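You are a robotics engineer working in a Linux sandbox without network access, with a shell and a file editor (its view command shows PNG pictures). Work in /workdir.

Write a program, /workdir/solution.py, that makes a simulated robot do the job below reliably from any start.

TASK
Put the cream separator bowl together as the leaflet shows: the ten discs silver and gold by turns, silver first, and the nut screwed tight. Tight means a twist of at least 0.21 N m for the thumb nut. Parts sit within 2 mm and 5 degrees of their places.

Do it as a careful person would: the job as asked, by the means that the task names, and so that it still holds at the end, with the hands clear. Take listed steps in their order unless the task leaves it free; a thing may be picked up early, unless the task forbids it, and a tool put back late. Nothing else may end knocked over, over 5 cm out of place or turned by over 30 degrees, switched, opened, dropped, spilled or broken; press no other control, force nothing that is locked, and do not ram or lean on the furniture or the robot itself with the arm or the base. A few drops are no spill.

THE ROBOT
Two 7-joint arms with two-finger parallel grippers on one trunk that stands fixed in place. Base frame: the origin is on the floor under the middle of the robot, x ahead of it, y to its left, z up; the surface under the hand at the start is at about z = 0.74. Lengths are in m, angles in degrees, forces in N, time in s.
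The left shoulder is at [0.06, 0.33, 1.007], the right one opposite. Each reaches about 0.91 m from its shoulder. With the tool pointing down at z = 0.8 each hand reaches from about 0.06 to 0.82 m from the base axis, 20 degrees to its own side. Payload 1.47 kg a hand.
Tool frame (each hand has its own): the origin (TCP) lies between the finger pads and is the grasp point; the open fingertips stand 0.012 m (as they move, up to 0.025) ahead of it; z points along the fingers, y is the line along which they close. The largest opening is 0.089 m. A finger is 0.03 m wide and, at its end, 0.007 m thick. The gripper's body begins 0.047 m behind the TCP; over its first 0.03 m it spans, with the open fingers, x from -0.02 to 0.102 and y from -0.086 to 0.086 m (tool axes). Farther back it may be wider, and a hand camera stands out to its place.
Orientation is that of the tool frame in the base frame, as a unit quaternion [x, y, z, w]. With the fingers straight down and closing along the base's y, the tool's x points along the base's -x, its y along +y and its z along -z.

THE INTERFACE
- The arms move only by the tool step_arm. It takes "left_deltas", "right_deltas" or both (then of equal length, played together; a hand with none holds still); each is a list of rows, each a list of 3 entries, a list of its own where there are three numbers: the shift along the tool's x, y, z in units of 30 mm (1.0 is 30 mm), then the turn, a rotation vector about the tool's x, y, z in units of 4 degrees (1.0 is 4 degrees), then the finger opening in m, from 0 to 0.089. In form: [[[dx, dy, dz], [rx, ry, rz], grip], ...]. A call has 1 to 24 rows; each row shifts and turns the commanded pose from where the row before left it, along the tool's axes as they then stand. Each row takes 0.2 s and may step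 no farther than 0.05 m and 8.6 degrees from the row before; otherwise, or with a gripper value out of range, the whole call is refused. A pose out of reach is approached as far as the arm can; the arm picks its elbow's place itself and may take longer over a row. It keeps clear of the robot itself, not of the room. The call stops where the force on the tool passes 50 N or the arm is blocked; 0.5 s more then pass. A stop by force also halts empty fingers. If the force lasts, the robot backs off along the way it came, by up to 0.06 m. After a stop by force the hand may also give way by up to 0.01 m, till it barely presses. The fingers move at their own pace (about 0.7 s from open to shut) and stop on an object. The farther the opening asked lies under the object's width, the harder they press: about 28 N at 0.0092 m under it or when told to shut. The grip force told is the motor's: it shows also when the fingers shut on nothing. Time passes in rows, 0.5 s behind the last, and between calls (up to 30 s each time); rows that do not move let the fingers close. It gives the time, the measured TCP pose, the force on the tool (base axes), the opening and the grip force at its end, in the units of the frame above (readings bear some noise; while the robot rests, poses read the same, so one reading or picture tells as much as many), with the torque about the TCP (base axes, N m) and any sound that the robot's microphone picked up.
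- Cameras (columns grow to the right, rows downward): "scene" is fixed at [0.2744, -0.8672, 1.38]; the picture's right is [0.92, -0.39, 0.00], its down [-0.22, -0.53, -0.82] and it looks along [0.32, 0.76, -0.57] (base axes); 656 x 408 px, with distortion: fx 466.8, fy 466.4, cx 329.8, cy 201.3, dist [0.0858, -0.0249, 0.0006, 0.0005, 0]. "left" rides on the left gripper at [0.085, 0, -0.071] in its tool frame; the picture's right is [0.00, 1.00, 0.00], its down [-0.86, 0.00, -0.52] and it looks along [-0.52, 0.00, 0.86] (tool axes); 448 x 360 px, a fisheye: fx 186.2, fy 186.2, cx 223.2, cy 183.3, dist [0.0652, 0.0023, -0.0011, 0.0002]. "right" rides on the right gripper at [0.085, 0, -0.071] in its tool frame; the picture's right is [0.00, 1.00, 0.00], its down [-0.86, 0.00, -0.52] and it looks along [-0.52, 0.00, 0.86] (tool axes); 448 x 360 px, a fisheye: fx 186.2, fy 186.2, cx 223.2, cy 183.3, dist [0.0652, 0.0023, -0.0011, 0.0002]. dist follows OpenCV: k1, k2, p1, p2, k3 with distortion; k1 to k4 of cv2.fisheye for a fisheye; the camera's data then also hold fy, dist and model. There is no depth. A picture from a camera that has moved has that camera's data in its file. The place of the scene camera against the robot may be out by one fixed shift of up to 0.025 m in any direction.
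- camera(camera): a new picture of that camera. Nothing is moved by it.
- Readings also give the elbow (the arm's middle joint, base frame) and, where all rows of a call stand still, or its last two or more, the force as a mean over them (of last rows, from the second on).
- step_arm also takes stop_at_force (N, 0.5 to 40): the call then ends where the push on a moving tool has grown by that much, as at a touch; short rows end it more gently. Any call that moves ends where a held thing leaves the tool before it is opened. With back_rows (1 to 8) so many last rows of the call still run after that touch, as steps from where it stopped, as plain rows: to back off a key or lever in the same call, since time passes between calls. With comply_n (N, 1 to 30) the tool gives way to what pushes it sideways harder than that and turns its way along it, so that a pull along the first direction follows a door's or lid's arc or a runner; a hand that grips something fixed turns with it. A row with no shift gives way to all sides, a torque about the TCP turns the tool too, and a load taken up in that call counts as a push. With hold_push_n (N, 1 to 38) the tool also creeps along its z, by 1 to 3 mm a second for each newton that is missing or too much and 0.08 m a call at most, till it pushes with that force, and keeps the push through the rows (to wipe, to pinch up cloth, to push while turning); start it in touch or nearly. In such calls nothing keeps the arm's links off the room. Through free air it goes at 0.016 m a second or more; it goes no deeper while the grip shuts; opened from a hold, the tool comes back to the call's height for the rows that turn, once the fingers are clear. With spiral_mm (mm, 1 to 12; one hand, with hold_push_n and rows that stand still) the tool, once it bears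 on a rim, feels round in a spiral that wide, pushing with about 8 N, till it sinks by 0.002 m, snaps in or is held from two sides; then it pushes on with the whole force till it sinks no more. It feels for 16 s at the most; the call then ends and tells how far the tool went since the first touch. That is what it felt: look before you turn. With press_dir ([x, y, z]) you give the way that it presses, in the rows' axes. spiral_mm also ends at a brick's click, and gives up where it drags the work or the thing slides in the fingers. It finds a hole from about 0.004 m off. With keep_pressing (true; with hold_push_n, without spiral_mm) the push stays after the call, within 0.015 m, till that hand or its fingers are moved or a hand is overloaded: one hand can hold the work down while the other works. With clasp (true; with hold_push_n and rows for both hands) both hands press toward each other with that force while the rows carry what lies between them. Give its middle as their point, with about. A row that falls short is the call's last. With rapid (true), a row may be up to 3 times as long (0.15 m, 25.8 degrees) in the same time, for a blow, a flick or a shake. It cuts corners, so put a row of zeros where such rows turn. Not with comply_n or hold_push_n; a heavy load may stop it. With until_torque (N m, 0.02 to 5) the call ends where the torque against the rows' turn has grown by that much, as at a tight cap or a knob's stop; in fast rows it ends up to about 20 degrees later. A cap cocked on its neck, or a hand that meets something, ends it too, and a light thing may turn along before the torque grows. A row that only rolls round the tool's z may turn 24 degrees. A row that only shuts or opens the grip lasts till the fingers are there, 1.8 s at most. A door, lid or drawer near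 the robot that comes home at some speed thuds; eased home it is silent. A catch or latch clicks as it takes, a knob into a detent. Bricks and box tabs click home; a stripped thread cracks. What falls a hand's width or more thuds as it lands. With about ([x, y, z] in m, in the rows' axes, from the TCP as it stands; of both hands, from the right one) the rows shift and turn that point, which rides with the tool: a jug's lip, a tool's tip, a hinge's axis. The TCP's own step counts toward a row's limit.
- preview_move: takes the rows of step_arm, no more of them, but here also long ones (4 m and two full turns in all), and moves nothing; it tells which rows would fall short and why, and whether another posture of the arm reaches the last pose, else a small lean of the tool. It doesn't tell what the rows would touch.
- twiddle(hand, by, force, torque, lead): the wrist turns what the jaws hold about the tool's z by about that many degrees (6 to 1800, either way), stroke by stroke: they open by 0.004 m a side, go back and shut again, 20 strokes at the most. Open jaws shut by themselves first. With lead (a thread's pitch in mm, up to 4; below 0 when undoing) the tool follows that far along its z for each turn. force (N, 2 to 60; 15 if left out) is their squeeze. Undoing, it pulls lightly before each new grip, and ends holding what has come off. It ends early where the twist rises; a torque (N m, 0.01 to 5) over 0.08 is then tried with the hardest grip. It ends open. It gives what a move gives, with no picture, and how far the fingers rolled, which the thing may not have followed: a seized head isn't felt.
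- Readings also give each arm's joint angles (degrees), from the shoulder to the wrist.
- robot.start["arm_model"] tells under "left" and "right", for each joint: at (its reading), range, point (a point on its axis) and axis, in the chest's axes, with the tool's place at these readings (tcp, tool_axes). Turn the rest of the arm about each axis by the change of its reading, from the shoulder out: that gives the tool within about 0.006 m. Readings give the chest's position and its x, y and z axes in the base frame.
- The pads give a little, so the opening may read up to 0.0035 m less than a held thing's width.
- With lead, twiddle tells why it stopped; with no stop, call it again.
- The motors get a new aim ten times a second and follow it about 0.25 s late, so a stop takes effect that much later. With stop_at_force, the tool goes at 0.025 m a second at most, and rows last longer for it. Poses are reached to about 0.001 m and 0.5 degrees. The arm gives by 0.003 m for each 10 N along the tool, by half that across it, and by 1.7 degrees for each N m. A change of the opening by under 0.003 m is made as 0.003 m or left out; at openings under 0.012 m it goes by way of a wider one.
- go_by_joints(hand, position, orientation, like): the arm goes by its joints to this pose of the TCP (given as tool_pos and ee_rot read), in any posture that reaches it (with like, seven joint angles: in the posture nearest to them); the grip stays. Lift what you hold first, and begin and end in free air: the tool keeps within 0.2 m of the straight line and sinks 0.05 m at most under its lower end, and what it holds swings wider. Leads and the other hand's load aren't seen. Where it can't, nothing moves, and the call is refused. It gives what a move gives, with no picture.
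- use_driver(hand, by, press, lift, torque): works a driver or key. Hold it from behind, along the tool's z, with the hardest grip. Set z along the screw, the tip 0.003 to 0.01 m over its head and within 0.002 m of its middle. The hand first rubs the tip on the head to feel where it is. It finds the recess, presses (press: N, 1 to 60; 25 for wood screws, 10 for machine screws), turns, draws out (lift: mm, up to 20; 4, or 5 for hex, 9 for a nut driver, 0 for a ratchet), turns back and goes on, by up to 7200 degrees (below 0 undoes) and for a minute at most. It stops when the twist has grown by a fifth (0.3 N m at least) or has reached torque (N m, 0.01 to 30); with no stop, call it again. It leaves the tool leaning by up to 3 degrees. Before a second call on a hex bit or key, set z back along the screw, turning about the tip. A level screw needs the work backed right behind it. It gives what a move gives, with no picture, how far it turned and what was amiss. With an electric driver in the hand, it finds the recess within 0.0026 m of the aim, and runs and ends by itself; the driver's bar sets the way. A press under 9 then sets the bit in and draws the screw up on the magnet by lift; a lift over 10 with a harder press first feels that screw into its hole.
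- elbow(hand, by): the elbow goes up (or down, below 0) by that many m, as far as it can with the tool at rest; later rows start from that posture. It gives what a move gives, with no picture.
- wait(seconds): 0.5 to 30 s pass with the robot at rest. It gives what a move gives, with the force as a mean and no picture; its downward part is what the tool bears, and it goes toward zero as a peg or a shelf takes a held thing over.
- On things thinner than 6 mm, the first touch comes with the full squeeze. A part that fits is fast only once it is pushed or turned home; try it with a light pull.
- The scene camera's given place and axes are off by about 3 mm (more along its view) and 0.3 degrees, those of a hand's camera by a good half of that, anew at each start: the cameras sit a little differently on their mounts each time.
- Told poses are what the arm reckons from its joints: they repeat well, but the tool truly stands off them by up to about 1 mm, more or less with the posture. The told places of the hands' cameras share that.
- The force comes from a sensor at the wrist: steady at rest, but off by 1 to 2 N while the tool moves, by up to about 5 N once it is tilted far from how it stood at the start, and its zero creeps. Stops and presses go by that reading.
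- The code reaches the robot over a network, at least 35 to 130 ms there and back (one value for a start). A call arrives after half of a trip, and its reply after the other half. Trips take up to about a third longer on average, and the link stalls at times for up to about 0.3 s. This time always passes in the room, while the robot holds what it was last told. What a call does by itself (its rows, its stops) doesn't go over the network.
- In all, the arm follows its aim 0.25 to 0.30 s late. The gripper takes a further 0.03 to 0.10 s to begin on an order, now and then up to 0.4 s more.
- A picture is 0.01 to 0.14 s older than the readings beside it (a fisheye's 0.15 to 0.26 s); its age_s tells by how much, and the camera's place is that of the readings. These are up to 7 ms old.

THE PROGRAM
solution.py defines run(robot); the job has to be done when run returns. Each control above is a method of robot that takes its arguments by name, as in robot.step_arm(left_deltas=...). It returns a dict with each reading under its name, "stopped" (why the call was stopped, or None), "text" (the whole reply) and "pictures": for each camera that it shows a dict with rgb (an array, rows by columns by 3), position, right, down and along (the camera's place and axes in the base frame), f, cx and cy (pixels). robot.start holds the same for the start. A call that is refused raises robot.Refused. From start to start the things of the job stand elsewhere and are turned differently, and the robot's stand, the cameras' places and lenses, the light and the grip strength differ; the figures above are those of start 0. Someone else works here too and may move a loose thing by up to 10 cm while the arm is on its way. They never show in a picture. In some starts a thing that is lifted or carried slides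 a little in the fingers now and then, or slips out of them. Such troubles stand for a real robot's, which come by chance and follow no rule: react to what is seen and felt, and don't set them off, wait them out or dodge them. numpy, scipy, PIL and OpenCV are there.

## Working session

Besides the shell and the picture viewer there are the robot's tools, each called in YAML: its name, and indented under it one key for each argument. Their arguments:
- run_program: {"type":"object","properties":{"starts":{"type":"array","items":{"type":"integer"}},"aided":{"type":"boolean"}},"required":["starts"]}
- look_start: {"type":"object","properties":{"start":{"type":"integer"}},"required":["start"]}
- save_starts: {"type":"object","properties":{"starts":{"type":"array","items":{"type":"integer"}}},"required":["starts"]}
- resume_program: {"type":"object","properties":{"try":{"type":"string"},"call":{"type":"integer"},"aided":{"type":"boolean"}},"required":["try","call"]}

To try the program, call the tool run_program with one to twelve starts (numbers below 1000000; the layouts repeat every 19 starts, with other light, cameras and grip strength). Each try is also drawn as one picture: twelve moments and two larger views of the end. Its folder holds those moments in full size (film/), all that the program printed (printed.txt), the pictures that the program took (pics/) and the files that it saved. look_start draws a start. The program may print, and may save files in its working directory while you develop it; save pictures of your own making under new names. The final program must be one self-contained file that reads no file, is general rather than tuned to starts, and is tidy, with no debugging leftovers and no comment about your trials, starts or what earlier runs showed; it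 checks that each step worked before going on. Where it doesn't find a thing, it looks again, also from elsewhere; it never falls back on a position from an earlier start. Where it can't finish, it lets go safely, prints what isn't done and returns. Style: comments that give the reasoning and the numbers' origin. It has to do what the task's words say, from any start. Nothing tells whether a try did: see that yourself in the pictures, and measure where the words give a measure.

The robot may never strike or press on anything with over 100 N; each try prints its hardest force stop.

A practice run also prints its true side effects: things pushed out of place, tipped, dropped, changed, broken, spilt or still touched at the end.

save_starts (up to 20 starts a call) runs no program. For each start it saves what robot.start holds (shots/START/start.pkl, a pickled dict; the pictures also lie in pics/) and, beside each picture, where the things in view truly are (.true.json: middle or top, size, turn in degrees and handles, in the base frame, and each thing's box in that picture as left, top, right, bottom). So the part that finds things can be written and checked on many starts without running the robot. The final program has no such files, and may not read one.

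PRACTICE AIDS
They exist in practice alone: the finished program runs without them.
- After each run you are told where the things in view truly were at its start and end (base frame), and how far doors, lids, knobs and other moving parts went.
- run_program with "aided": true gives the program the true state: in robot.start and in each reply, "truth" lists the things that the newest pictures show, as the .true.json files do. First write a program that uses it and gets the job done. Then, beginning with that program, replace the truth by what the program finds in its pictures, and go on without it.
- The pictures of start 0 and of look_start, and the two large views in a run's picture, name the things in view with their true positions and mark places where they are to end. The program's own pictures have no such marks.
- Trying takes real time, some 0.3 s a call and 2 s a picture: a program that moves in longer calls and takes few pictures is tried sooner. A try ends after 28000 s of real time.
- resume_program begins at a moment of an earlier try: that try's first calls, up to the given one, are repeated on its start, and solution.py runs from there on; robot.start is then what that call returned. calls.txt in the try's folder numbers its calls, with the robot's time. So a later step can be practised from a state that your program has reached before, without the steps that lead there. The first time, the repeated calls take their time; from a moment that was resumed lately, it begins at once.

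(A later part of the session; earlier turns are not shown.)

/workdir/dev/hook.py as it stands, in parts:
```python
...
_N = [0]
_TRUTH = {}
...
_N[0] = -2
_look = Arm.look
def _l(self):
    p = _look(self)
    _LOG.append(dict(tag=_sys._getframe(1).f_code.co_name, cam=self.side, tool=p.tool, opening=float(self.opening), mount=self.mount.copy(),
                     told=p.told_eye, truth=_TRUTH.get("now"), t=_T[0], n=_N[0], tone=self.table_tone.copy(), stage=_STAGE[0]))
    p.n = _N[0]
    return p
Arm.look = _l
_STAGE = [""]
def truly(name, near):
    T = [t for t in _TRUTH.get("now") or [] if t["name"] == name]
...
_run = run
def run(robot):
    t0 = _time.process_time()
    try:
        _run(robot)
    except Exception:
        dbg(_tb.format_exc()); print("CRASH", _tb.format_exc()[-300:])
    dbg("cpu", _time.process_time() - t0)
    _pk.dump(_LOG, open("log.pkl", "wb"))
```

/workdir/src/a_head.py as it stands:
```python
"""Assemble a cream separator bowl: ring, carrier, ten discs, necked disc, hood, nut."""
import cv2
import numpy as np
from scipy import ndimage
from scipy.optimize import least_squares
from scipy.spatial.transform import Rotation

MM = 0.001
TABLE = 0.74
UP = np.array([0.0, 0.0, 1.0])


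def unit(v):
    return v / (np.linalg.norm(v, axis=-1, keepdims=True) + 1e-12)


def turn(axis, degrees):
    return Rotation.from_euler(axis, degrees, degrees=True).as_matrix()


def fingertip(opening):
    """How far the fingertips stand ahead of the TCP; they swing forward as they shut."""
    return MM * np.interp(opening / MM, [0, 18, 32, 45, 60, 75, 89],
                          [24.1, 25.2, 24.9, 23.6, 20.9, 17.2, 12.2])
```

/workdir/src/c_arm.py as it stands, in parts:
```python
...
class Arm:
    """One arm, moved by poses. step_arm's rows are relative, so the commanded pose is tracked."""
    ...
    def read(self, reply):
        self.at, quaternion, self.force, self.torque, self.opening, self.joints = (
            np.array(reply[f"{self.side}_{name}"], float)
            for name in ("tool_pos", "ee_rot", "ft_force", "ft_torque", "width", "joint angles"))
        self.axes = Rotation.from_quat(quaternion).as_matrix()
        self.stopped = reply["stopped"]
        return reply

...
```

run_program:
  starts: [29,30,31,32,33,34,35,36,37]
  aided: true

```text
start 29: the program ran to its end; ended at 12 s after 5 calls; force stops 0; side effects: none; picture: runs/013_start29/film.png
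truly, at the start (base frame, m): rubber ring middle [0.698, 0.026, 0.757], turned -113.0 degrees; disc carrier middle [0.672, 0.144, 0.769], turned 43.0 degrees; silver disc middle [0.429, 0.305, 0.771], turned -79.0 degrees; gold disc middle [0.492, -0.133, 0.771], turned -119.0 degrees; silver disc middle [0.446, 0.221, 0.771], turned -79.0 degrees; gold disc middle [0.45, -0.209, 0.771], turned -119.0 degrees; silver disc middle [0.462, 0.137, 0.771], turned -79.0 degrees; gold disc middle [0.409, -0.284, 0.771], turned -119.0 degrees; silver disc middle [0.511, 0.322, 0.771], turned -79.0 degrees; gold disc middle [0.565, -0.174, 0.771], turned -119.0 degrees; silver disc middle [0.528, 0.237, 0.771], turned -79.0 degrees; gold disc middle [0.524, -0.249, 0.771], turned -119.0 degrees; necked disc middle [0.545, 0.153, 0.777], turned -79.0 degrees; bowl hood middle [0.708, -0.357, 0.775], turned 83.0 degrees; thumb nut middle [0.676, -0.225, 0.747], turned -123.0 degrees; peg board middle [0.487, -0.229, 0.763], turned -119.0 degrees
truly, at the end (base frame, m): rubber ring middle [0.698, 0.026, 0.757], turned -113.0 degrees; disc carrier middle [0.672, 0.144, 0.769], turned 43.0 degrees; silver disc middle [0.429, 0.305, 0.771], turned -79.0 degrees; gold disc middle [0.492, -0.133, 0.771], turned -119.0 degrees; silver disc middle [0.446, 0.221, 0.771], turned -79.0 degrees; gold disc middle [0.45, -0.209, 0.771], turned -119.0 degrees; silver disc middle [0.462, 0.137, 0.771], turned -79.0 degrees; gold disc middle [0.409, -0.284, 0.771], turned -119.0 degrees; silver disc middle [0.511, 0.322, 0.771], turned -79.0 degrees; gold disc middle [0.565, -0.174, 0.771], turned -119.0 degrees; silver disc middle [0.528, 0.237, 0.771], turned -79.0 degrees; gold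 disc middle [0.524, -0.249, 0.771], turned -119.0 degrees; necked disc middle [0.545, 0.153, 0.777], turned -79.0 degrees; bowl hood middle [0.708, -0.357, 0.775], turned 83.0 degrees; thumb nut middle [0.676, -0.225, 0.747], turned -123.0 degrees; peg board middle [0.487, 0.229, 0.763], turned -79.0 degrees
CRASH look(self)
  File "solution.py", line 519, in look
    shot = self.read(self.robot.camera(camera=self.side))["pictures"][self.side]
           ~~~~~~~~~^^^^^^^^^^^^^^^^^^^^^^^^^^^^^^^^^^^^^
  File "solution.py", line 567, in _r
    _T[0] = reply["t"]; _N[0] += 1
            ~~~~~^^^^^
KeyError: 't'

start 30: the program ran to its end; ended at 12 s after 5 calls; force stops 0; side effects: none; picture: runs/013_start30/film.png
truly, at the start (base frame, m): rubber ring middle [0.723, 0.044, 0.757], turned -75.0 degrees; disc carrier middle [0.451, 0.187, 0.769], turned 108.0 degrees; silver disc middle [0.623, 0.349, 0.771], turned -85.0 degrees; gold disc middle [0.604, -0.106, 0.771], turned -93.0 degrees; silver disc middle [0.63, 0.264, 0.771], turned -85.0 degrees; gold disc middle [0.6, -0.192, 0.771], turned -93.0 degrees; silver disc middle [0.638, 0.178, 0.771], turned -85.0 degrees; gold disc middle [0.595, -0.278, 0.771], turned -93.0 degrees; silver disc middle [0.706, 0.357, 0.771], turned -85.0 degrees; gold disc middle [0.688, -0.111, 0.771], turned -93.0 degrees; silver disc middle [0.714, 0.271, 0.771], turned -85.0 degrees; gold disc middle [0.683, -0.197, 0.771], turned -93.0 degrees; necked disc middle [0.722, 0.186, 0.777], turned -85.0 degrees; bowl hood middle [0.812, -0.14, 0.775], turned 179.0 degrees; thumb nut middle [0.765, -0.335, 0.747], turned -116.0 degrees; peg board middle [0.641, -0.194, 0.763], turned -93.0 degrees
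truly, at the end (base frame, m): rubber ring middle [0.723, 0.044, 0.757], turned -75.0 degrees; disc carrier middle [0.451, 0.187, 0.769], turned 108.0 degrees; silver disc middle [0.623, 0.349, 0.771], turned -85.0 degrees; gold disc middle [0.604, -0.106, 0.771], turned -93.0 degrees; silver disc middle [0.63, 0.264, 0.771], turned -85.0 degrees; gold disc middle [0.6, -0.192, 0.771], turned -93.0 degrees; silver disc middle [0.638, 0.178, 0.771], turned -85.0 degrees; gold disc middle [0.595, -0.278, 0.771], turned -93.0 degrees; silver disc middle [0.706, 0.357, 0.771], turned -85.0 degrees; gold disc middle [0.688, -0.111, 0.771], turned -93.0 degrees; silver disc middle [0.714, 0.271, 0.771], turned -85.0 degrees; gold disc middle [0.683, -0.197, 0.771], turned -93.0 degrees; necked disc middle [0.722, 0.186, 0.777], turned -85.0 degrees; bowl hood middle [0.812, -0.14, 0.775], turned 179.0 degrees; thumb nut middle [0.765, -0.335, 0.747], turned -116.0 degrees; peg board middle [0.672, 0.268, 0.763], turned -85.0 degrees
CRASH look(self)
  File "solution.py", line 519, in look
    shot = self.read(self.robot.camera(camera=self.side))["pictures"][self.side]
           ~~~~~~~~~^^^^^^^^^^^^^^^^^^^^^^^^^^^^^^^^^^^^^
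  File "solution.py", line 567, in _r
    _T[0] = reply["t"]; _N[0] += 1
            ~~~~~^^^^^
KeyError: 't'

start 31: the program ran to its end; ended at 12 s after 5 calls; force stops 0; side effects: none; picture: runs/013_start31/film.png
truly, at the start (base frame, m): rubber ring middle [0.701, -0.076, 0.757], turned -61.0 degrees; disc carrier middle [0.427, 0.121, 0.769], turned 36.0 degrees; silver disc middle [0.61, 0.199, 0.771], turned -66.0 degrees; gold disc middle [0.461, -0.288, 0.771], turned -76.0 degrees; silver disc middle [0.645, 0.12, 0.771], turned -66.0 degrees; gold disc middle [0.481, -0.372, 0.771], turned -76.0 degrees; silver disc middle [0.679, 0.042, 0.771], turned -66.0 degrees; gold disc middle [0.502, -0.455, 0.771], turned -76.0 degrees; silver disc middle [0.687, 0.233, 0.771], turned -66.0 degrees; gold disc middle [0.543, -0.268, 0.771], turned -76.0 degrees; silver disc middle [0.722, 0.154, 0.771], turned -66.0 degrees; gold disc middle [0.563, -0.352, 0.771], turned -76.0 degrees; necked disc middle [0.756, 0.075, 0.777], turned -66.0 degrees; bowl hood middle [0.723, -0.503, 0.775], turned -129.0 degrees; thumb nut middle [0.731, -0.393, 0.747], turned 13.0 degrees; peg board middle [0.522, -0.362, 0.763], turned -76.0 degrees
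truly, at the end (base frame, m): rubber ring middle [0.701, -0.076, 0.757], turned -61.0 degrees; disc carrier middle [0.427, 0.121, 0.769], turned 36.0 degrees; silver disc middle [0.61, 0.199, 0.771], turned -66.0 degrees; gold disc middle [0.461, -0.288, 0.771], turned -76.0 degrees; silver disc middle [0.645, 0.12, 0.771], turned -66.0 degrees; gold disc middle [0.481, -0.372, 0.771], turned -76.0 degrees; silver disc middle [0.679, 0.042, 0.771], turned -66.0 degrees; gold disc middle [0.502, -0.455, 0.771], turned -76.0 degrees; silver disc middle [0.687, 0.233, 0.771], turned -66.0 degrees; gold disc middle [0.543, -0.268, 0.771], turned -76.0 degrees; silver disc middle [0.722, 0.154, 0.771], turned -66.0 degrees; gold disc middle [0.563, -0.352, 0.771], turned -76.0 degrees; necked disc middle [0.756, 0.075, 0.777], turned -66.0 degrees; bowl hood middle [0.723, -0.503, 0.775], turned -129.0 degrees; thumb nut middle [0.731, -0.393, 0.747], turned 13.0 degrees; peg board middle [0.522, -0.362, 0.763], turned -76.0 degrees
CRASH look(self)
  File "solution.py", line 519, in look
    shot = self.read(self.robot.camera(camera=self.side))["pictures"][self.side]
           ~~~~~~~~~^^^^^^^^^^^^^^^^^^^^^^^^^^^^^^^^^^^^^
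  File "solution.py", line 567, in _r
    _T[0] = reply["t"]; _N[0] += 1
            ~~~~~^^^^^
KeyError: 't'

start 32: the program ran to its end; ended at 12 s after 5 calls; force stops 0; side effects: none; picture: runs/013_start32/film.png
truly, at the start (base frame, m): rubber ring middle [0.642, -0.14, 0.757], turned -92.0 degrees; disc carrier middle [0.52, 0.29, 0.769], turned -151.0 degrees; silver disc middle [0.564, 0.144, 0.771], turned -91.0 degrees; gold disc middle [0.465, -0.321, 0.771], turned -102.0 degrees; silver disc middle [0.562, 0.058, 0.771], turned -91.0 degrees; gold disc middle [0.447, -0.405, 0.771], turned -102.0 degrees; silver disc middle [0.56, -0.028, 0.771], turned -91.0 degrees; gold disc middle [0.43, -0.489, 0.771], turned -102.0 degrees; silver disc middle [0.648, 0.142, 0.771], turned -91.0 degrees; gold disc middle [0.547, -0.337, 0.771], turned -102.0 degrees; silver disc middle [0.646, 0.056, 0.771], turned -91.0 degrees; gold disc middle [0.53, -0.422, 0.771], turned -102.0 degrees; necked disc middle [0.644, -0.03, 0.777], turned -91.0 degrees; bowl hood middle [0.694, -0.326, 0.775], turned -48.0 degrees; thumb nut middle [0.699, -0.435, 0.747], turned 21.0 degrees; peg board middle [0.489, -0.413, 0.763], turned -102.0 degrees
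truly, at the end (base frame, m): rubber ring middle [0.642, -0.14, 0.757], turned -92.0 degrees; disc carrier middle [0.52, 0.29, 0.769], turned -151.0 degrees; silver disc middle [0.564, 0.144, 0.771], turned -91.0 degrees; gold disc middle [0.465, -0.321, 0.771], turned -102.0 degrees; silver disc middle [0.562, 0.058, 0.771], turned -91.0 degrees; gold disc middle [0.447, -0.405, 0.771], turned -102.0 degrees; silver disc middle [0.56, -0.028, 0.771], turned -91.0 degrees; gold disc middle [0.43, -0.489, 0.771], turned -102.0 degrees; silver disc middle [0.648, 0.142, 0.771], turned -91.0 degrees; gold disc middle [0.547, -0.337, 0.771], turned -102.0 degrees; silver disc middle [0.646, 0.056, 0.771], turned -91.0 degrees; gold disc middle [0.53, -0.422, 0.771], turned -102.0 degrees; necked disc middle [0.644, -0.03, 0.777], turned -91.0 degrees; bowl hood middle [0.694, -0.326, 0.775], turned -48.0 degrees; thumb nut middle [0.699, -0.435, 0.747], turned 21.0 degrees; peg board middle [0.489, -0.413, 0.763], turned -102.0 degrees
CRASH look(self)
  File "solution.py", line 519, in look
    shot = self.read(self.robot.camera(camera=self.side))["pictures"][self.side]
           ~~~~~~~~~^^^^^^^^^^^^^^^^^^^^^^^^^^^^^^^^^^^^^
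  File "solution.py", line 567, in _r
    _T[0] = reply["t"]; _N[0] += 1
            ~~~~~^^^^^
KeyError: 't'

start 33: the program ran to its end; ended at 12 s after 5 calls; force stops 0; side effects: none; picture: runs/013_start33/film.png
truly, at the start (base frame, m): rubber ring middle [0.678, -0.069, 0.757], turned -68.0 degrees; disc carrier middle [0.594, 0.197, 0.769], turned 146.0 degrees; silver disc middle [0.38, 0.284, 0.771], turned -83.0 degrees; gold disc middle [0.403, -0.183, 0.771], turned -88.0 degrees; silver disc middle [0.39, 0.198, 0.771], turned -83.0 degrees; gold disc middle [0.407, -0.269, 0.771], turned -88.0 degrees; silver disc middle [0.401, 0.113, 0.771], turned -83.0 degrees; gold disc middle [0.411, -0.355, 0.771], turned -88.0 degrees; silver disc middle [0.463, 0.294, 0.771], turned -83.0 degrees; gold disc middle [0.487, -0.18, 0.771], turned -88.0 degrees; silver disc middle [0.474, 0.209, 0.771], turned -83.0 degrees; gold disc middle [0.491, -0.266, 0.771], turned -88.0 degrees; necked disc middle [0.484, 0.123, 0.777], turned -83.0 degrees; bowl hood middle [0.625, -0.185, 0.775], turned -106.0 degrees; thumb nut middle [0.636, -0.363, 0.747], turned -91.0 degrees; peg board middle [0.432, 0.203, 0.763], turned -83.0 degrees
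truly, at the end (base frame, m): rubber ring middle [0.678, -0.069, 0.757], turned -68.0 degrees; disc carrier middle [0.594, 0.197, 0.769], turned 146.0 degrees; silver disc middle [0.38, 0.284, 0.771], turned -83.0 degrees; gold disc middle [0.403, -0.183, 0.771], turned -88.0 degrees; silver disc middle [0.39, 0.198, 0.771], turned -83.0 degrees; gold disc middle [0.407, -0.269, 0.771], turned -88.0 degrees; silver disc middle [0.401, 0.113, 0.771], turned -83.0 degrees; gold disc middle [0.411, -0.355, 0.771], turned -88.0 degrees; silver disc middle [0.463, 0.294, 0.771], turned -83.0 degrees; gold disc middle [0.487, -0.18, 0.771], turned -88.0 degrees; silver disc middle [0.474, 0.209, 0.771], turned -83.0 degrees; gold disc middle [0.491, -0.266, 0.771], turned -88.0 degrees; necked disc middle [0.484, 0.123, 0.777], turned -83.0 degrees; bowl hood middle [0.625, -0.185, 0.775], turned -106.0 degrees; thumb nut middle [0.636, -0.363, 0.747], turned -91.0 degrees; peg board middle [0.449, -0.267, 0.763], turned -88.0 degrees
CRASH look(self)
  File "solution.py", line 519, in look
    shot = self.read(self.robot.camera(camera=self.side))["pictures"][self.side]
           ~~~~~~~~~^^^^^^^^^^^^^^^^^^^^^^^^^^^^^^^^^^^^^
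  File "solution.py", line 567, in _r
    _T[0] = reply["t"]; _N[0] += 1
            ~~~~~^^^^^
KeyError: 't'

start 34: the program ran to its end; ended at 12 s after 5 calls; force stops 0; side effects: none; picture: runs/013_start34/film.png
truly, at the start (base frame, m): rubber ring middle [0.697, -0.077, 0.757], turned -107.0 degrees; disc carrier middle [0.774, 0.048, 0.769], turned 178.0 degrees; silver disc middle [0.569, 0.296, 0.771], turned -88.0 degrees; gold disc middle [0.504, -0.225, 0.771], turned -108.0 degrees; silver disc middle [0.571, 0.21, 0.771], turned -88.0 degrees; gold disc middle [0.478, -0.307, 0.771], turned -108.0 degrees; silver disc middle [0.573, 0.124, 0.771], turned -88.0 degrees; gold disc middle [0.452, -0.389, 0.771], turned -108.0 degrees; silver disc middle [0.653, 0.299, 0.771], turned -88.0 degrees; gold disc middle [0.584, -0.251, 0.771], turned -108.0 degrees; silver disc middle [0.655, 0.213, 0.771], turned -88.0 degrees; gold disc middle [0.558, -0.333, 0.771], turned -108.0 degrees; necked disc middle [0.657, 0.127, 0.777], turned -88.0 degrees; bowl hood middle [0.718, -0.214, 0.775], turned -49.0 degrees; thumb nut middle [0.695, -0.366, 0.747], turned 40.0 degrees; peg board middle [0.613, 0.212, 0.763], turned -88.0 degrees
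truly, at the end (base frame, m): rubber ring middle [0.697, -0.077, 0.757], turned -107.0 degrees; disc carrier middle [0.774, 0.048, 0.769], turned 178.0 degrees; silver disc middle [0.569, 0.296, 0.771], turned -88.0 degrees; gold disc middle [0.504, -0.225, 0.771], turned -108.0 degrees; silver disc middle [0.571, 0.21, 0.771], turned -88.0 degrees; gold disc middle [0.478, -0.307, 0.771], turned -108.0 degrees; silver disc middle [0.573, 0.124, 0.771], turned -88.0 degrees; gold disc middle [0.452, -0.389, 0.771], turned -108.0 degrees; silver disc middle [0.653, 0.299, 0.771], turned -88.0 degrees; gold disc middle [0.584, -0.251, 0.771], turned -108.0 degrees; silver disc middle [0.655, 0.213, 0.771], turned -88.0 degrees; gold disc middle [0.558, -0.333, 0.771], turned -108.0 degrees; necked disc middle [0.657, 0.127, 0.777], turned -88.0 degrees; bowl hood middle [0.718, -0.214, 0.775], turned -49.0 degrees; thumb nut middle [0.695, -0.366, 0.747], turned 40.0 degrees; peg board middle [0.518, -0.32, 0.763], turned -108.0 degrees
CRASH look(self)
  File "solution.py", line 519, in look
    shot = self.read(self.robot.camera(camera=self.side))["pictures"][self.side]
           ~~~~~~~~~^^^^^^^^^^^^^^^^^^^^^^^^^^^^^^^^^^^^^
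  File "solution.py", line 567, in _r
    _T[0] = reply["t"]; _N[0] += 1
            ~~~~~^^^^^
KeyError: 't'

start 35: the program ran to its end; ended at 12 s after 5 calls; force stops 0; side effects: none; picture: runs/013_start35/film.png
truly, at the start (base frame, m): rubber ring middle [0.667, -0.027, 0.757], turned -72.0 degrees; disc carrier middle [0.718, 0.245, 0.769], turned -152.0 degrees; silver disc middle [0.498, 0.304, 0.771], turned -117.0 degrees; gold disc middle [0.502, -0.227, 0.771], turned -98.0 degrees; silver disc middle [0.458, 0.228, 0.771], turned -117.0 degrees; gold disc middle [0.489, -0.312, 0.771], turned -98.0 degrees; silver disc middle [0.419, 0.151, 0.771], turned -117.0 degrees; gold disc middle [0.477, -0.397, 0.771], turned -98.0 degrees; silver disc middle [0.572, 0.266, 0.771], turned -117.0 degrees; gold disc middle [0.585, -0.239, 0.771], turned -98.0 degrees; silver disc middle [0.533, 0.189, 0.771], turned -117.0 degrees; gold disc middle [0.572, -0.324, 0.771], turned -98.0 degrees; necked disc middle [0.493, 0.113, 0.777], turned -117.0 degrees; bowl hood middle [0.695, -0.169, 0.775], turned 124.0 degrees; thumb nut middle [0.685, -0.408, 0.747], turned -39.0 degrees; peg board middle [0.531, -0.318, 0.763], turned -98.0 degrees
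truly, at the end (base frame, m): rubber ring middle [0.667, -0.027, 0.757], turned -72.0 degrees; disc carrier middle [0.718, 0.245, 0.769], turned -152.0 degrees; silver disc middle [0.498, 0.304, 0.771], turned -117.0 degrees; gold disc middle [0.502, -0.227, 0.771], turned -98.0 degrees; silver disc middle [0.458, 0.228, 0.771], turned -117.0 degrees; gold disc middle [0.489, -0.312, 0.771], turned -98.0 degrees; silver disc middle [0.419, 0.151, 0.771], turned -117.0 degrees; gold disc middle [0.477, -0.397, 0.771], turned -98.0 degrees; silver disc middle [0.572, 0.266, 0.771], turned -117.0 degrees; gold disc middle [0.585, -0.239, 0.771], turned -98.0 degrees; silver disc middle [0.533, 0.189, 0.771], turned -117.0 degrees; gold disc middle [0.572, -0.324, 0.771], turned -98.0 degrees; necked disc middle [0.493, 0.113, 0.777], turned -117.0 degrees; bowl hood middle [0.695, -0.169, 0.775], turned 124.0 degrees; thumb nut middle [0.685, -0.408, 0.747], turned -39.0 degrees; peg board middle [0.531, -0.318, 0.763], turned -98.0 degrees
CRASH look(self)
  File "solution.py", line 519, in look
    shot = self.read(self.robot.camera(camera=self.side))["pictures"][self.side]
           ~~~~~~~~~^^^^^^^^^^^^^^^^^^^^^^^^^^^^^^^^^^^^^
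  File "solution.py", line 567, in _r
    _T[0] = reply["t"]; _N[0] += 1
            ~~~~~^^^^^
KeyError: 't'

start 36: the program ran to its end; ended at 12 s after 5 calls; force stops 0; side effects: none; picture: runs/013_start36/film.png
truly, at the start (base frame, m): rubber ring middle [0.671, -0.018, 0.757], turned -84.0 degrees; disc carrier middle [0.785, -0.059, 0.769], turned 72.0 degrees; silver disc middle [0.552, 0.313, 0.771], turned -74.0 degrees; gold disc middle [0.547, -0.165, 0.771], turned -91.0 degrees; silver disc middle [0.576, 0.23, 0.771], turned -74.0 degrees; gold disc middle [0.546, -0.251, 0.771], turned -91.0 degrees; silver disc middle [0.6, 0.148, 0.771], turned -74.0 degrees; gold disc middle [0.545, -0.337, 0.771], turned -91.0 degrees; silver disc middle [0.632, 0.336, 0.771], turned -74.0 degrees; gold disc middle [0.631, -0.166, 0.771], turned -91.0 degrees; silver disc middle [0.656, 0.254, 0.771], turned -74.0 degrees; gold disc middle [0.63, -0.252, 0.771], turned -91.0 degrees; necked disc middle [0.681, 0.171, 0.777], turned -74.0 degrees; bowl hood middle [0.791, -0.2, 0.775], turned 93.0 degrees; thumb nut middle [0.741, -0.301, 0.747], turned 90.0 degrees; peg board middle [0.616, 0.242, 0.763], turned -74.0 degrees
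truly, at the end (base frame, m): rubber ring middle [0.671, -0.018, 0.757], turned -84.0 degrees; disc carrier middle [0.785, -0.059, 0.769], turned 72.0 degrees; silver disc middle [0.552, 0.313, 0.771], turned -74.0 degrees; gold disc middle [0.547, -0.165, 0.771], turned -91.0 degrees; silver disc middle [0.576, 0.23, 0.771], turned -74.0 degrees; gold disc middle [0.546, -0.251, 0.771], turned -91.0 degrees; silver disc middle [0.6, 0.148, 0.771], turned -74.0 degrees; gold disc middle [0.545, -0.337, 0.771], turned -91.0 degrees; silver disc middle [0.632, 0.336, 0.771], turned -74.0 degrees; gold disc middle [0.631, -0.166, 0.771], turned -91.0 degrees; silver disc middle [0.656, 0.254, 0.771], turned -74.0 degrees; gold disc middle [0.63, -0.252, 0.771], turned -91.0 degrees; necked disc middle [0.681, 0.171, 0.777], turned -74.0 degrees; bowl hood middle [0.791, -0.2, 0.775], turned 93.0 degrees; thumb nut middle [0.741, -0.301, 0.747], turned 90.0 degrees; peg board middle [0.588, -0.251, 0.763], turned -91.0 degrees
CRASH look(self)
  File "solution.py", line 519, in look
    shot = self.read(self.robot.camera(camera=self.side))["pictures"][self.side]
           ~~~~~~~~~^^^^^^^^^^^^^^^^^^^^^^^^^^^^^^^^^^^^^
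  File "solution.py", line 567, in _r
    _T[0] = reply["t"]; _N[0] += 1
            ~~~~~^^^^^
KeyError: 't'

start 37: the program ran to its end; ended at 12 s after 5 calls; force stops 0; side effects: none; picture: runs/013_start37/film.png
truly, at the start (base frame, m): rubber ring middle [0.686, 0.042, 0.757], turned -80.0 degrees; disc carrier middle [0.416, 0.219, 0.769], turned -74.0 degrees; silver disc middle [0.586, 0.345, 0.771], turned -95.0 degrees; gold disc middle [0.492, -0.126, 0.771], turned -103.0 degrees; silver disc middle [0.579, 0.259, 0.771], turned -95.0 degrees; gold disc middle [0.472, -0.21, 0.771], turned -103.0 degrees; silver disc middle [0.573, 0.174, 0.771], turned -95.0 degrees; gold disc middle [0.452, -0.294, 0.771], turned -103.0 degrees; silver disc middle [0.67, 0.338, 0.771], turned -95.0 degrees; gold disc middle [0.574, -0.146, 0.771], turned -103.0 degrees; silver disc middle [0.663, 0.253, 0.771], turned -95.0 degrees; gold disc middle [0.554, -0.23, 0.771], turned -103.0 degrees; necked disc middle [0.656, 0.167, 0.777], turned -95.0 degrees; bowl hood middle [0.671, -0.161, 0.775], turned -90.0 degrees; thumb nut middle [0.738, -0.35, 0.747], turned 158.0 degrees; peg board middle [0.513, -0.22, 0.763], turned -103.0 degrees
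truly, at the end (base frame, m): rubber ring middle [0.686, 0.042, 0.757], turned -80.0 degrees; disc carrier middle [0.416, 0.219, 0.769], turned -74.0 degrees; silver disc middle [0.586, 0.345, 0.771], turned -95.0 degrees; gold disc middle [0.492, -0.126, 0.771], turned -103.0 degrees; silver disc middle [0.579, 0.259, 0.771], turned -95.0 degrees; gold disc middle [0.472, -0.21, 0.771], turned -103.0 degrees; silver disc middle [0.573, 0.174, 0.771], turned -95.0 degrees; gold disc middle [0.452, -0.294, 0.771], turned -103.0 degrees; silver disc middle [0.67, 0.338, 0.771], turned -95.0 degrees; gold disc middle [0.574, -0.146, 0.771], turned -103.0 degrees; silver disc middle [0.663, 0.253, 0.771], turned -95.0 degrees; gold disc middle [0.554, -0.23, 0.771], turned -103.0 degrees; necked disc middle [0.656, 0.167, 0.777], turned -95.0 degrees; bowl hood middle [0.671, -0.161, 0.775], turned -90.0 degrees; thumb nut middle [0.738, -0.35, 0.747], turned 158.0 degrees; peg board middle [0.513, -0.22, 0.763], turned -103.0 degrees
CRASH look(self)
  File "solution.py", line 519, in look
    shot = self.read(self.robot.camera(camera=self.side))["pictures"][self.side]
           ~~~~~~~~~^^^^^^^^^^^^^^^^^^^^^^^^^^^^^^^^^^^^^
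  File "solution.py", line 567, in _r
    _T[0] = reply["t"]; _N[0] += 1
            ~~~~~^^^^^
KeyError: 't'
```

```bash
cd /workdir; python - <<'E'
s=open('src/c_arm.py').read()
s=s.replace('''shot = self.read(self.robot.camera(camera=self.side))["pictures"][self.side]''','''shot = self.robot.camera(camera=self.side)["pictures"][self.side]''')
open('src/c_arm.py','w').write(s)
s=open('dev/hook.py').read()
s=s.replace('''_look = Arm.look
def _l(self):
''','''_look = Arm.look
class _Spy:
    def __init__(s, r): s.r = r
    def __getattr__(s, k): return getattr(s.r, k)
    def camera(s, **kw):
        o = s.r.camera(**kw); _N[0] += 1
        if o.get("truth") is not None: _TRUTH["now"] = o["truth"]
        return o
def _l(self):
''').replace("_run(robot)","_run(_Spy(robot))")
open('dev/hook.py','w').write(s)
E
cat src/a_head.py src/b_vision.py src/c_arm.py dev/e10.py dev/hook.py > solution.py; rm -rf runs/013_*
```

```text
(no output)
```

run_program:
  starts: [29]
  aided: true

```text
start 29: the program ran to its end; ended at 182 s after 114 calls; force stops 0; side effects: none; picture: runs/014_start29/film.png
truly, at the start (base frame, m): rubber ring middle [0.698, 0.026, 0.757], turned -113.0 degrees; disc carrier middle [0.672, 0.144, 0.769], turned 43.0 degrees; silver disc middle [0.429, 0.305, 0.771], turned -79.0 degrees; gold disc middle [0.492, -0.133, 0.771], turned -119.0 degrees; silver disc middle [0.446, 0.221, 0.771], turned -79.0 degrees; gold disc middle [0.45, -0.209, 0.771], turned -119.0 degrees; silver disc middle [0.462, 0.137, 0.771], turned -79.0 degrees; gold disc middle [0.409, -0.284, 0.771], turned -119.0 degrees; silver disc middle [0.511, 0.322, 0.771], turned -79.0 degrees; gold disc middle [0.565, -0.174, 0.771], turned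 -119.0 degrees; silver disc middle [0.528, 0.237, 0.771], turned -79.0 degrees; gold disc middle [0.524, -0.249, 0.771], turned -119.0 degrees; necked disc middle [0.545, 0.153, 0.777], turned -79.0 degrees; bowl hood middle [0.708, -0.357, 0.775], turned 83.0 degrees; thumb nut middle [0.676, -0.225, 0.747], turned -123.0 degrees; peg board middle [0.487, -0.229, 0.763], turned -119.0 degrees
truly, at the end (base frame, m): rubber ring middle [0.698, 0.026, 0.757], turned -113.0 degrees; disc carrier middle [0.672, 0.144, 0.769], turned 43.0 degrees; silver disc middle [0.429, 0.305, 0.771], turned -79.0 degrees; gold disc middle [0.492, -0.133, 0.771], turned -119.0 degrees; silver disc middle [0.446, 0.221, 0.771], turned -79.0 degrees; gold disc middle [0.45, -0.209, 0.771], turned -119.0 degrees; silver disc middle [0.462, 0.137, 0.771], turned -79.0 degrees; gold disc middle [0.409, -0.284, 0.771], turned -119.0 degrees; silver disc middle [0.511, 0.322, 0.771], turned -79.0 degrees; gold disc middle [0.565, -0.174, 0.771], turned -119.0 degrees; silver disc middle [0.528, 0.237, 0.771], turned -79.0 degrees; gold disc middle [0.524, -0.249, 0.771], turned -119.0 degrees; necked disc middle [0.545, 0.153, 0.777], turned -79.0 degrees; bowl hood middle [0.708, -0.357, 0.775], turned 83.0 degrees; thumb nut middle [0.676, -0.225, 0.747], turned -123.0 degrees; peg board middle [0.487, 0.229, 0.763], turned -79.0 degrees
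```

```bash
cd /workdir; d=$(ls -dt runs/*start29|head -1); echo $d; cat $d/log.txt | cut -c1-250; ls $d/pics/*.png | wc -l
```

```text
runs/014_start29
[  34   48.2] (np.float64(0.468519304641013), array([5.60000000e-01, 2.77555756e-16, 7.40000000e-01]))
[ 114  181.8] cpu 3.7282
33
```

run_program:
  starts: [30,31,32,33,34,36,37]
  aided: true

```text
start 30: the program ran to its end; ended at 151 s after 90 calls; force stops 0; side effects: none; picture: runs/015_start30/film.png
truly, at the start (base frame, m): rubber ring middle [0.723, 0.044, 0.757], turned -75.0 degrees; disc carrier middle [0.451, 0.187, 0.769], turned 108.0 degrees; silver disc middle [0.623, 0.349, 0.771], turned -85.0 degrees; gold disc middle [0.604, -0.106, 0.771], turned -93.0 degrees; silver disc middle [0.63, 0.264, 0.771], turned -85.0 degrees; gold disc middle [0.6, -0.192, 0.771], turned -93.0 degrees; silver disc middle [0.638, 0.178, 0.771], turned -85.0 degrees; gold disc middle [0.595, -0.278, 0.771], turned -93.0 degrees; silver disc middle [0.706, 0.357, 0.771], turned -85.0 degrees; gold disc middle [0.688, -0.111, 0.771], turned -93.0 degrees; silver disc middle [0.714, 0.271, 0.771], turned -85.0 degrees; gold disc middle [0.683, -0.197, 0.771], turned -93.0 degrees; necked disc middle [0.722, 0.186, 0.777], turned -85.0 degrees; bowl hood middle [0.812, -0.14, 0.775], turned 179.0 degrees; thumb nut middle [0.765, -0.335, 0.747], turned -116.0 degrees; peg board middle [0.641, -0.194, 0.763], turned -93.0 degrees
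truly, at the end (base frame, m): rubber ring middle [0.723, 0.044, 0.757], turned -75.0 degrees; disc carrier middle [0.451, 0.187, 0.769], turned 108.0 degrees; silver disc middle [0.623, 0.349, 0.771], turned -85.0 degrees; gold disc middle [0.604, -0.106, 0.771], turned -93.0 degrees; silver disc middle [0.63, 0.264, 0.771], turned -85.0 degrees; gold disc middle [0.6, -0.192, 0.771], turned -93.0 degrees; silver disc middle [0.638, 0.178, 0.771], turned -85.0 degrees; gold disc middle [0.595, -0.278, 0.771], turned -93.0 degrees; silver disc middle [0.706, 0.357, 0.771], turned -85.0 degrees; gold disc middle [0.688, -0.111, 0.771], turned -93.0 degrees; silver disc middle [0.714, 0.271, 0.771], turned -85.0 degrees; gold disc middle [0.683, -0.197, 0.771], turned -93.0 degrees; necked disc middle [0.722, 0.186, 0.777], turned -85.0 degrees; bowl hood middle [0.812, -0.14, 0.775], turned 179.0 degrees; thumb nut middle [0.765, -0.335, 0.747], turned -116.0 degrees; peg board middle [0.672, 0.268, 0.763], turned -85.0 degrees

start 31: the program ran to its end; ended at 157 s after 98 calls; force stops 0; side effects: none; picture: runs/015_start31/film.png
truly, at the start (base frame, m): rubber ring middle [0.701, -0.076, 0.757], turned -61.0 degrees; disc carrier middle [0.427, 0.121, 0.769], turned 36.0 degrees; silver disc middle [0.61, 0.199, 0.771], turned -66.0 degrees; gold disc middle [0.461, -0.288, 0.771], turned -76.0 degrees; silver disc middle [0.645, 0.12, 0.771], turned -66.0 degrees; gold disc middle [0.481, -0.372, 0.771], turned -76.0 degrees; silver disc middle [0.679, 0.042, 0.771], turned -66.0 degrees; gold disc middle [0.502, -0.455, 0.771], turned -76.0 degrees; silver disc middle [0.687, 0.233, 0.771], turned -66.0 degrees; gold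 disc middle [0.543, -0.268, 0.771], turned -76.0 degrees; silver disc middle [0.722, 0.154, 0.771], turned -66.0 degrees; gold disc middle [0.563, -0.352, 0.771], turned -76.0 degrees; necked disc middle [0.756, 0.075, 0.777], turned -66.0 degrees; bowl hood middle [0.723, -0.503, 0.775], turned -129.0 degrees; thumb nut middle [0.731, -0.393, 0.747], turned 13.0 degrees; peg board middle [0.522, -0.362, 0.763], turned -76.0 degrees
truly, at the end (base frame, m): rubber ring middle [0.701, -0.076, 0.757], turned -61.0 degrees; disc carrier middle [0.427, 0.121, 0.769], turned 36.0 degrees; silver disc middle [0.61, 0.199, 0.771], turned -66.0 degrees; gold disc middle [0.461, -0.288, 0.771], turned -76.0 degrees; silver disc middle [0.645, 0.12, 0.771], turned -66.0 degrees; gold disc middle [0.481, -0.372, 0.771], turned -76.0 degrees; silver disc middle [0.679, 0.042, 0.771], turned -66.0 degrees; gold disc middle [0.502, -0.455, 0.771], turned -76.0 degrees; silver disc middle [0.687, 0.233, 0.771], turned -66.0 degrees; gold disc middle [0.543, -0.268, 0.771], turned -76.0 degrees; silver disc middle [0.722, 0.154, 0.771], turned -66.0 degrees; gold disc middle [0.563, -0.352, 0.771], turned -76.0 degrees; necked disc middle [0.756, 0.075, 0.777], turned -66.0 degrees; bowl hood middle [0.723, -0.503, 0.775], turned -129.0 degrees; thumb nut middle [0.731, -0.393, 0.747], turned 13.0 degrees; peg board middle [0.522, -0.362, 0.763], turned -76.0 degrees

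start 32: the program ran to its end; ended at 177 s after 114 calls; force stops 0; side effects: none; picture: runs/015_start32/film.png
truly, at the start (base frame, m): rubber ring middle [0.642, -0.14, 0.757], turned -92.0 degrees; disc carrier middle [0.52, 0.29, 0.769], turned -151.0 degrees; silver disc middle [0.564, 0.144, 0.771], turned -91.0 degrees; gold disc middle [0.465, -0.321, 0.771], turned -102.0 degrees; silver disc middle [0.562, 0.058, 0.771], turned -91.0 degrees; gold disc middle [0.447, -0.405, 0.771], turned -102.0 degrees; silver disc middle [0.56, -0.028, 0.771], turned -91.0 degrees; gold disc middle [0.43, -0.489, 0.771], turned -102.0 degrees; silver disc middle [0.648, 0.142, 0.771], turned -91.0 degrees; gold disc middle [0.547, -0.337, 0.771], turned -102.0 degrees; silver disc middle [0.646, 0.056, 0.771], turned -91.0 degrees; gold disc middle [0.53, -0.422, 0.771], turned -102.0 degrees; necked disc middle [0.644, -0.03, 0.777], turned -91.0 degrees; bowl hood middle [0.694, -0.326, 0.775], turned -48.0 degrees; thumb nut middle [0.699, -0.435, 0.747], turned 21.0 degrees; peg board middle [0.489, -0.413, 0.763], turned -102.0 degrees
truly, at the end (base frame, m): rubber ring middle [0.642, -0.14, 0.757], turned -92.0 degrees; disc carrier middle [0.52, 0.29, 0.769], turned -151.0 degrees; silver disc middle [0.564, 0.144, 0.771], turned -91.0 degrees; gold disc middle [0.465, -0.321, 0.771], turned -102.0 degrees; silver disc middle [0.562, 0.058, 0.771], turned -91.0 degrees; gold disc middle [0.447, -0.405, 0.771], turned -102.0 degrees; silver disc middle [0.56, -0.028, 0.771], turned -91.0 degrees; gold disc middle [0.43, -0.489, 0.771], turned -102.0 degrees; silver disc middle [0.648, 0.142, 0.771], turned -91.0 degrees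; gold disc middle [0.547, -0.337, 0.771], turned -102.0 degrees; silver disc middle [0.646, 0.056, 0.771], turned -91.0 degrees; gold disc middle [0.53, -0.422, 0.771], turned -102.0 degrees; necked disc middle [0.644, -0.03, 0.777], turned -91.0 degrees; bowl hood middle [0.694, -0.326, 0.775], turned -48.0 degrees; thumb nut middle [0.699, -0.435, 0.747], turned 21.0 degrees; peg board middle [0.489, -0.413, 0.763], turned -102.0 degrees

start 33: the program ran to its end; ended at 185 s after 122 calls; force stops 0; side effects: none; picture: runs/015_start33/film.png
truly, at the start (base frame, m): rubber ring middle [0.678, -0.069, 0.757], turned -68.0 degrees; disc carrier middle [0.594, 0.197, 0.769], turned 146.0 degrees; silver disc middle [0.38, 0.284, 0.771], turned -83.0 degrees; gold disc middle [0.403, -0.183, 0.771], turned -88.0 degrees; silver disc middle [0.39, 0.198, 0.771], turned -83.0 degrees; gold disc middle [0.407, -0.269, 0.771], turned -88.0 degrees; silver disc middle [0.401, 0.113, 0.771], turned -83.0 degrees; gold disc middle [0.411, -0.355, 0.771], turned -88.0 degrees; silver disc middle [0.463, 0.294, 0.771], turned -83.0 degrees; gold disc middle [0.487, -0.18, 0.771], turned -88.0 degrees; silver disc middle [0.474, 0.209, 0.771], turned -83.0 degrees; gold disc middle [0.491, -0.266, 0.771], turned -88.0 degrees; necked disc middle [0.484, 0.123, 0.777], turned -83.0 degrees; bowl hood middle [0.625, -0.185, 0.775], turned -106.0 degrees; thumb nut middle [0.636, -0.363, 0.747], turned -91.0 degrees; peg board middle [0.432, 0.203, 0.763], turned -83.0 degrees
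truly, at the end (base frame, m): rubber ring middle [0.678, -0.069, 0.757], turned -68.0 degrees; disc carrier middle [0.594, 0.197, 0.769], turned 146.0 degrees; silver disc middle [0.38, 0.284, 0.771], turned -83.0 degrees; gold disc middle [0.403, -0.183, 0.771], turned -88.0 degrees; silver disc middle [0.39, 0.198, 0.771], turned -83.0 degrees; gold disc middle [0.407, -0.269, 0.771], turned -88.0 degrees; silver disc middle [0.401, 0.113, 0.771], turned -83.0 degrees; gold disc middle [0.411, -0.355, 0.771], turned -88.0 degrees; silver disc middle [0.463, 0.294, 0.771], turned -83.0 degrees; gold disc middle [0.487, -0.18, 0.771], turned -88.0 degrees; silver disc middle [0.474, 0.209, 0.771], turned -83.0 degrees; gold disc middle [0.491, -0.266, 0.771], turned -88.0 degrees; necked disc middle [0.484, 0.123, 0.777], turned -83.0 degrees; bowl hood middle [0.625, -0.185, 0.775], turned -106.0 degrees; thumb nut middle [0.636, -0.363, 0.747], turned -91.0 degrees; peg board middle [0.449, -0.267, 0.763], turned -88.0 degrees

start 34: the program ran to its end; ended at 172 s after 106 calls; force stops 0; side effects: none; picture: runs/015_start34/film.png
truly, at the start (base frame, m): rubber ring middle [0.697, -0.077, 0.757], turned -107.0 degrees; disc carrier middle [0.774, 0.048, 0.769], turned 178.0 degrees; silver disc middle [0.569, 0.296, 0.771], turned -88.0 degrees; gold disc middle [0.504, -0.225, 0.771], turned -108.0 degrees; silver disc middle [0.571, 0.21, 0.771], turned -88.0 degrees; gold disc middle [0.478, -0.307, 0.771], turned -108.0 degrees; silver disc middle [0.573, 0.124, 0.771], turned -88.0 degrees; gold disc middle [0.452, -0.389, 0.771], turned -108.0 degrees; silver disc middle [0.653, 0.299, 0.771], turned -88.0 degrees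; gold disc middle [0.584, -0.251, 0.771], turned -108.0 degrees; silver disc middle [0.655, 0.213, 0.771], turned -88.0 degrees; gold disc middle [0.558, -0.333, 0.771], turned -108.0 degrees; necked disc middle [0.657, 0.127, 0.777], turned -88.0 degrees; bowl hood middle [0.718, -0.214, 0.775], turned -49.0 degrees; thumb nut middle [0.695, -0.366, 0.747], turned 40.0 degrees; peg board middle [0.613, 0.212, 0.763], turned -88.0 degrees
truly, at the end (base frame, m): rubber ring middle [0.697, -0.077, 0.757], turned -107.0 degrees; disc carrier middle [0.774, 0.048, 0.769], turned 178.0 degrees; silver disc middle [0.569, 0.296, 0.771], turned -88.0 degrees; gold disc middle [0.504, -0.225, 0.771], turned -108.0 degrees; silver disc middle [0.571, 0.21, 0.771], turned -88.0 degrees; gold disc middle [0.478, -0.307, 0.771], turned -108.0 degrees; silver disc middle [0.573, 0.124, 0.771], turned -88.0 degrees; gold disc middle [0.452, -0.389, 0.771], turned -108.0 degrees; silver disc middle [0.653, 0.299, 0.771], turned -88.0 degrees; gold disc middle [0.584, -0.251, 0.771], turned -108.0 degrees; silver disc middle [0.655, 0.213, 0.771], turned -88.0 degrees; gold disc middle [0.558, -0.333, 0.771], turned -108.0 degrees; necked disc middle [0.657, 0.127, 0.777], turned -88.0 degrees; bowl hood middle [0.718, -0.214, 0.775], turned -49.0 degrees; thumb nut middle [0.695, -0.366, 0.747], turned 40.0 degrees; peg board middle [0.518, -0.32, 0.763], turned -108.0 degrees

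start 36: the program ran to its end; ended at 149 s after 90 calls; force stops 0; side effects: none; picture: runs/015_start36/film.png
truly, at the start (base frame, m): rubber ring middle [0.671, -0.018, 0.757], turned -84.0 degrees; disc carrier middle [0.785, -0.059, 0.769], turned 72.0 degrees; silver disc middle [0.552, 0.313, 0.771], turned -74.0 degrees; gold disc middle [0.547, -0.165, 0.771], turned -91.0 degrees; silver disc middle [0.576, 0.23, 0.771], turned -74.0 degrees; gold disc middle [0.546, -0.251, 0.771], turned -91.0 degrees; silver disc middle [0.6, 0.148, 0.771], turned -74.0 degrees; gold disc middle [0.545, -0.337, 0.771], turned -91.0 degrees; silver disc middle [0.632, 0.336, 0.771], turned -74.0 degrees; gold disc middle [0.631, -0.166, 0.771], turned -91.0 degrees; silver disc middle [0.656, 0.254, 0.771], turned -74.0 degrees; gold disc middle [0.63, -0.252, 0.771], turned -91.0 degrees; necked disc middle [0.681, 0.171, 0.777], turned -74.0 degrees; bowl hood middle [0.791, -0.2, 0.775], turned 93.0 degrees; thumb nut middle [0.741, -0.301, 0.747], turned 90.0 degrees; peg board middle [0.616, 0.242, 0.763], turned -74.0 degrees
truly, at the end (base frame, m): rubber ring middle [0.671, -0.018, 0.757], turned -84.0 degrees; disc carrier middle [0.785, -0.059, 0.769], turned 72.0 degrees; silver disc middle [0.552, 0.313, 0.771], turned -74.0 degrees; gold disc middle [0.547, -0.165, 0.771], turned -91.0 degrees; silver disc middle [0.576, 0.23, 0.771], turned -74.0 degrees; gold disc middle [0.546, -0.251, 0.771], turned -91.0 degrees; silver disc middle [0.6, 0.148, 0.771], turned -74.0 degrees; gold disc middle [0.545, -0.337, 0.771], turned -91.0 degrees; silver disc middle [0.632, 0.336, 0.771], turned -74.0 degrees; gold disc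 middle [0.631, -0.166, 0.771], turned -91.0 degrees; silver disc middle [0.656, 0.254, 0.771], turned -74.0 degrees; gold disc middle [0.63, -0.252, 0.771], turned -91.0 degrees; necked disc middle [0.681, 0.171, 0.777], turned -74.0 degrees; bowl hood middle [0.791, -0.2, 0.775], turned 93.0 degrees; thumb nut middle [0.741, -0.301, 0.747], turned 90.0 degrees; peg board middle [0.588, -0.251, 0.763], turned -91.0 degrees

start 37: the program ran to its end; ended at 173 s after 106 calls; force stops 0; side effects: none; picture: runs/015_start37/film.png
truly, at the start (base frame, m): rubber ring middle [0.686, 0.042, 0.757], turned -80.0 degrees; disc carrier middle [0.416, 0.219, 0.769], turned -74.0 degrees; silver disc middle [0.586, 0.345, 0.771], turned -95.0 degrees; gold disc middle [0.492, -0.126, 0.771], turned -103.0 degrees; silver disc middle [0.579, 0.259, 0.771], turned -95.0 degrees; gold disc middle [0.472, -0.21, 0.771], turned -103.0 degrees; silver disc middle [0.573, 0.174, 0.771], turned -95.0 degrees; gold disc middle [0.452, -0.294, 0.771], turned -103.0 degrees; silver disc middle [0.67, 0.338, 0.771], turned -95.0 degrees; gold disc middle [0.574, -0.146, 0.771], turned -103.0 degrees; silver disc middle [0.663, 0.253, 0.771], turned -95.0 degrees; gold disc middle [0.554, -0.23, 0.771], turned -103.0 degrees; necked disc middle [0.656, 0.167, 0.777], turned -95.0 degrees; bowl hood middle [0.671, -0.161, 0.775], turned -90.0 degrees; thumb nut middle [0.738, -0.35, 0.747], turned 158.0 degrees; peg board middle [0.513, -0.22, 0.763], turned -103.0 degrees
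truly, at the end (base frame, m): rubber ring middle [0.686, 0.042, 0.757], turned -80.0 degrees; disc carrier middle [0.416, 0.219, 0.769], turned -74.0 degrees; silver disc middle [0.586, 0.345, 0.771], turned -95.0 degrees; gold disc middle [0.492, -0.126, 0.771], turned -103.0 degrees; silver disc middle [0.579, 0.259, 0.771], turned -95.0 degrees; gold disc middle [0.472, -0.21, 0.771], turned -103.0 degrees; silver disc middle [0.573, 0.174, 0.771], turned -95.0 degrees; gold disc middle [0.452, -0.294, 0.771], turned -103.0 degrees; silver disc middle [0.67, 0.338, 0.771], turned -95.0 degrees; gold disc middle [0.574, -0.146, 0.771], turned -103.0 degrees; silver disc middle [0.663, 0.253, 0.771], turned -95.0 degrees; gold disc middle [0.554, -0.23, 0.771], turned -103.0 degrees; necked disc middle [0.656, 0.167, 0.777], turned -95.0 degrees; bowl hood middle [0.671, -0.161, 0.775], turned -90.0 degrees; thumb nut middle [0.738, -0.35, 0.747], turned 158.0 degrees; peg board middle [0.513, -0.22, 0.763], turned -103.0 degrees
```

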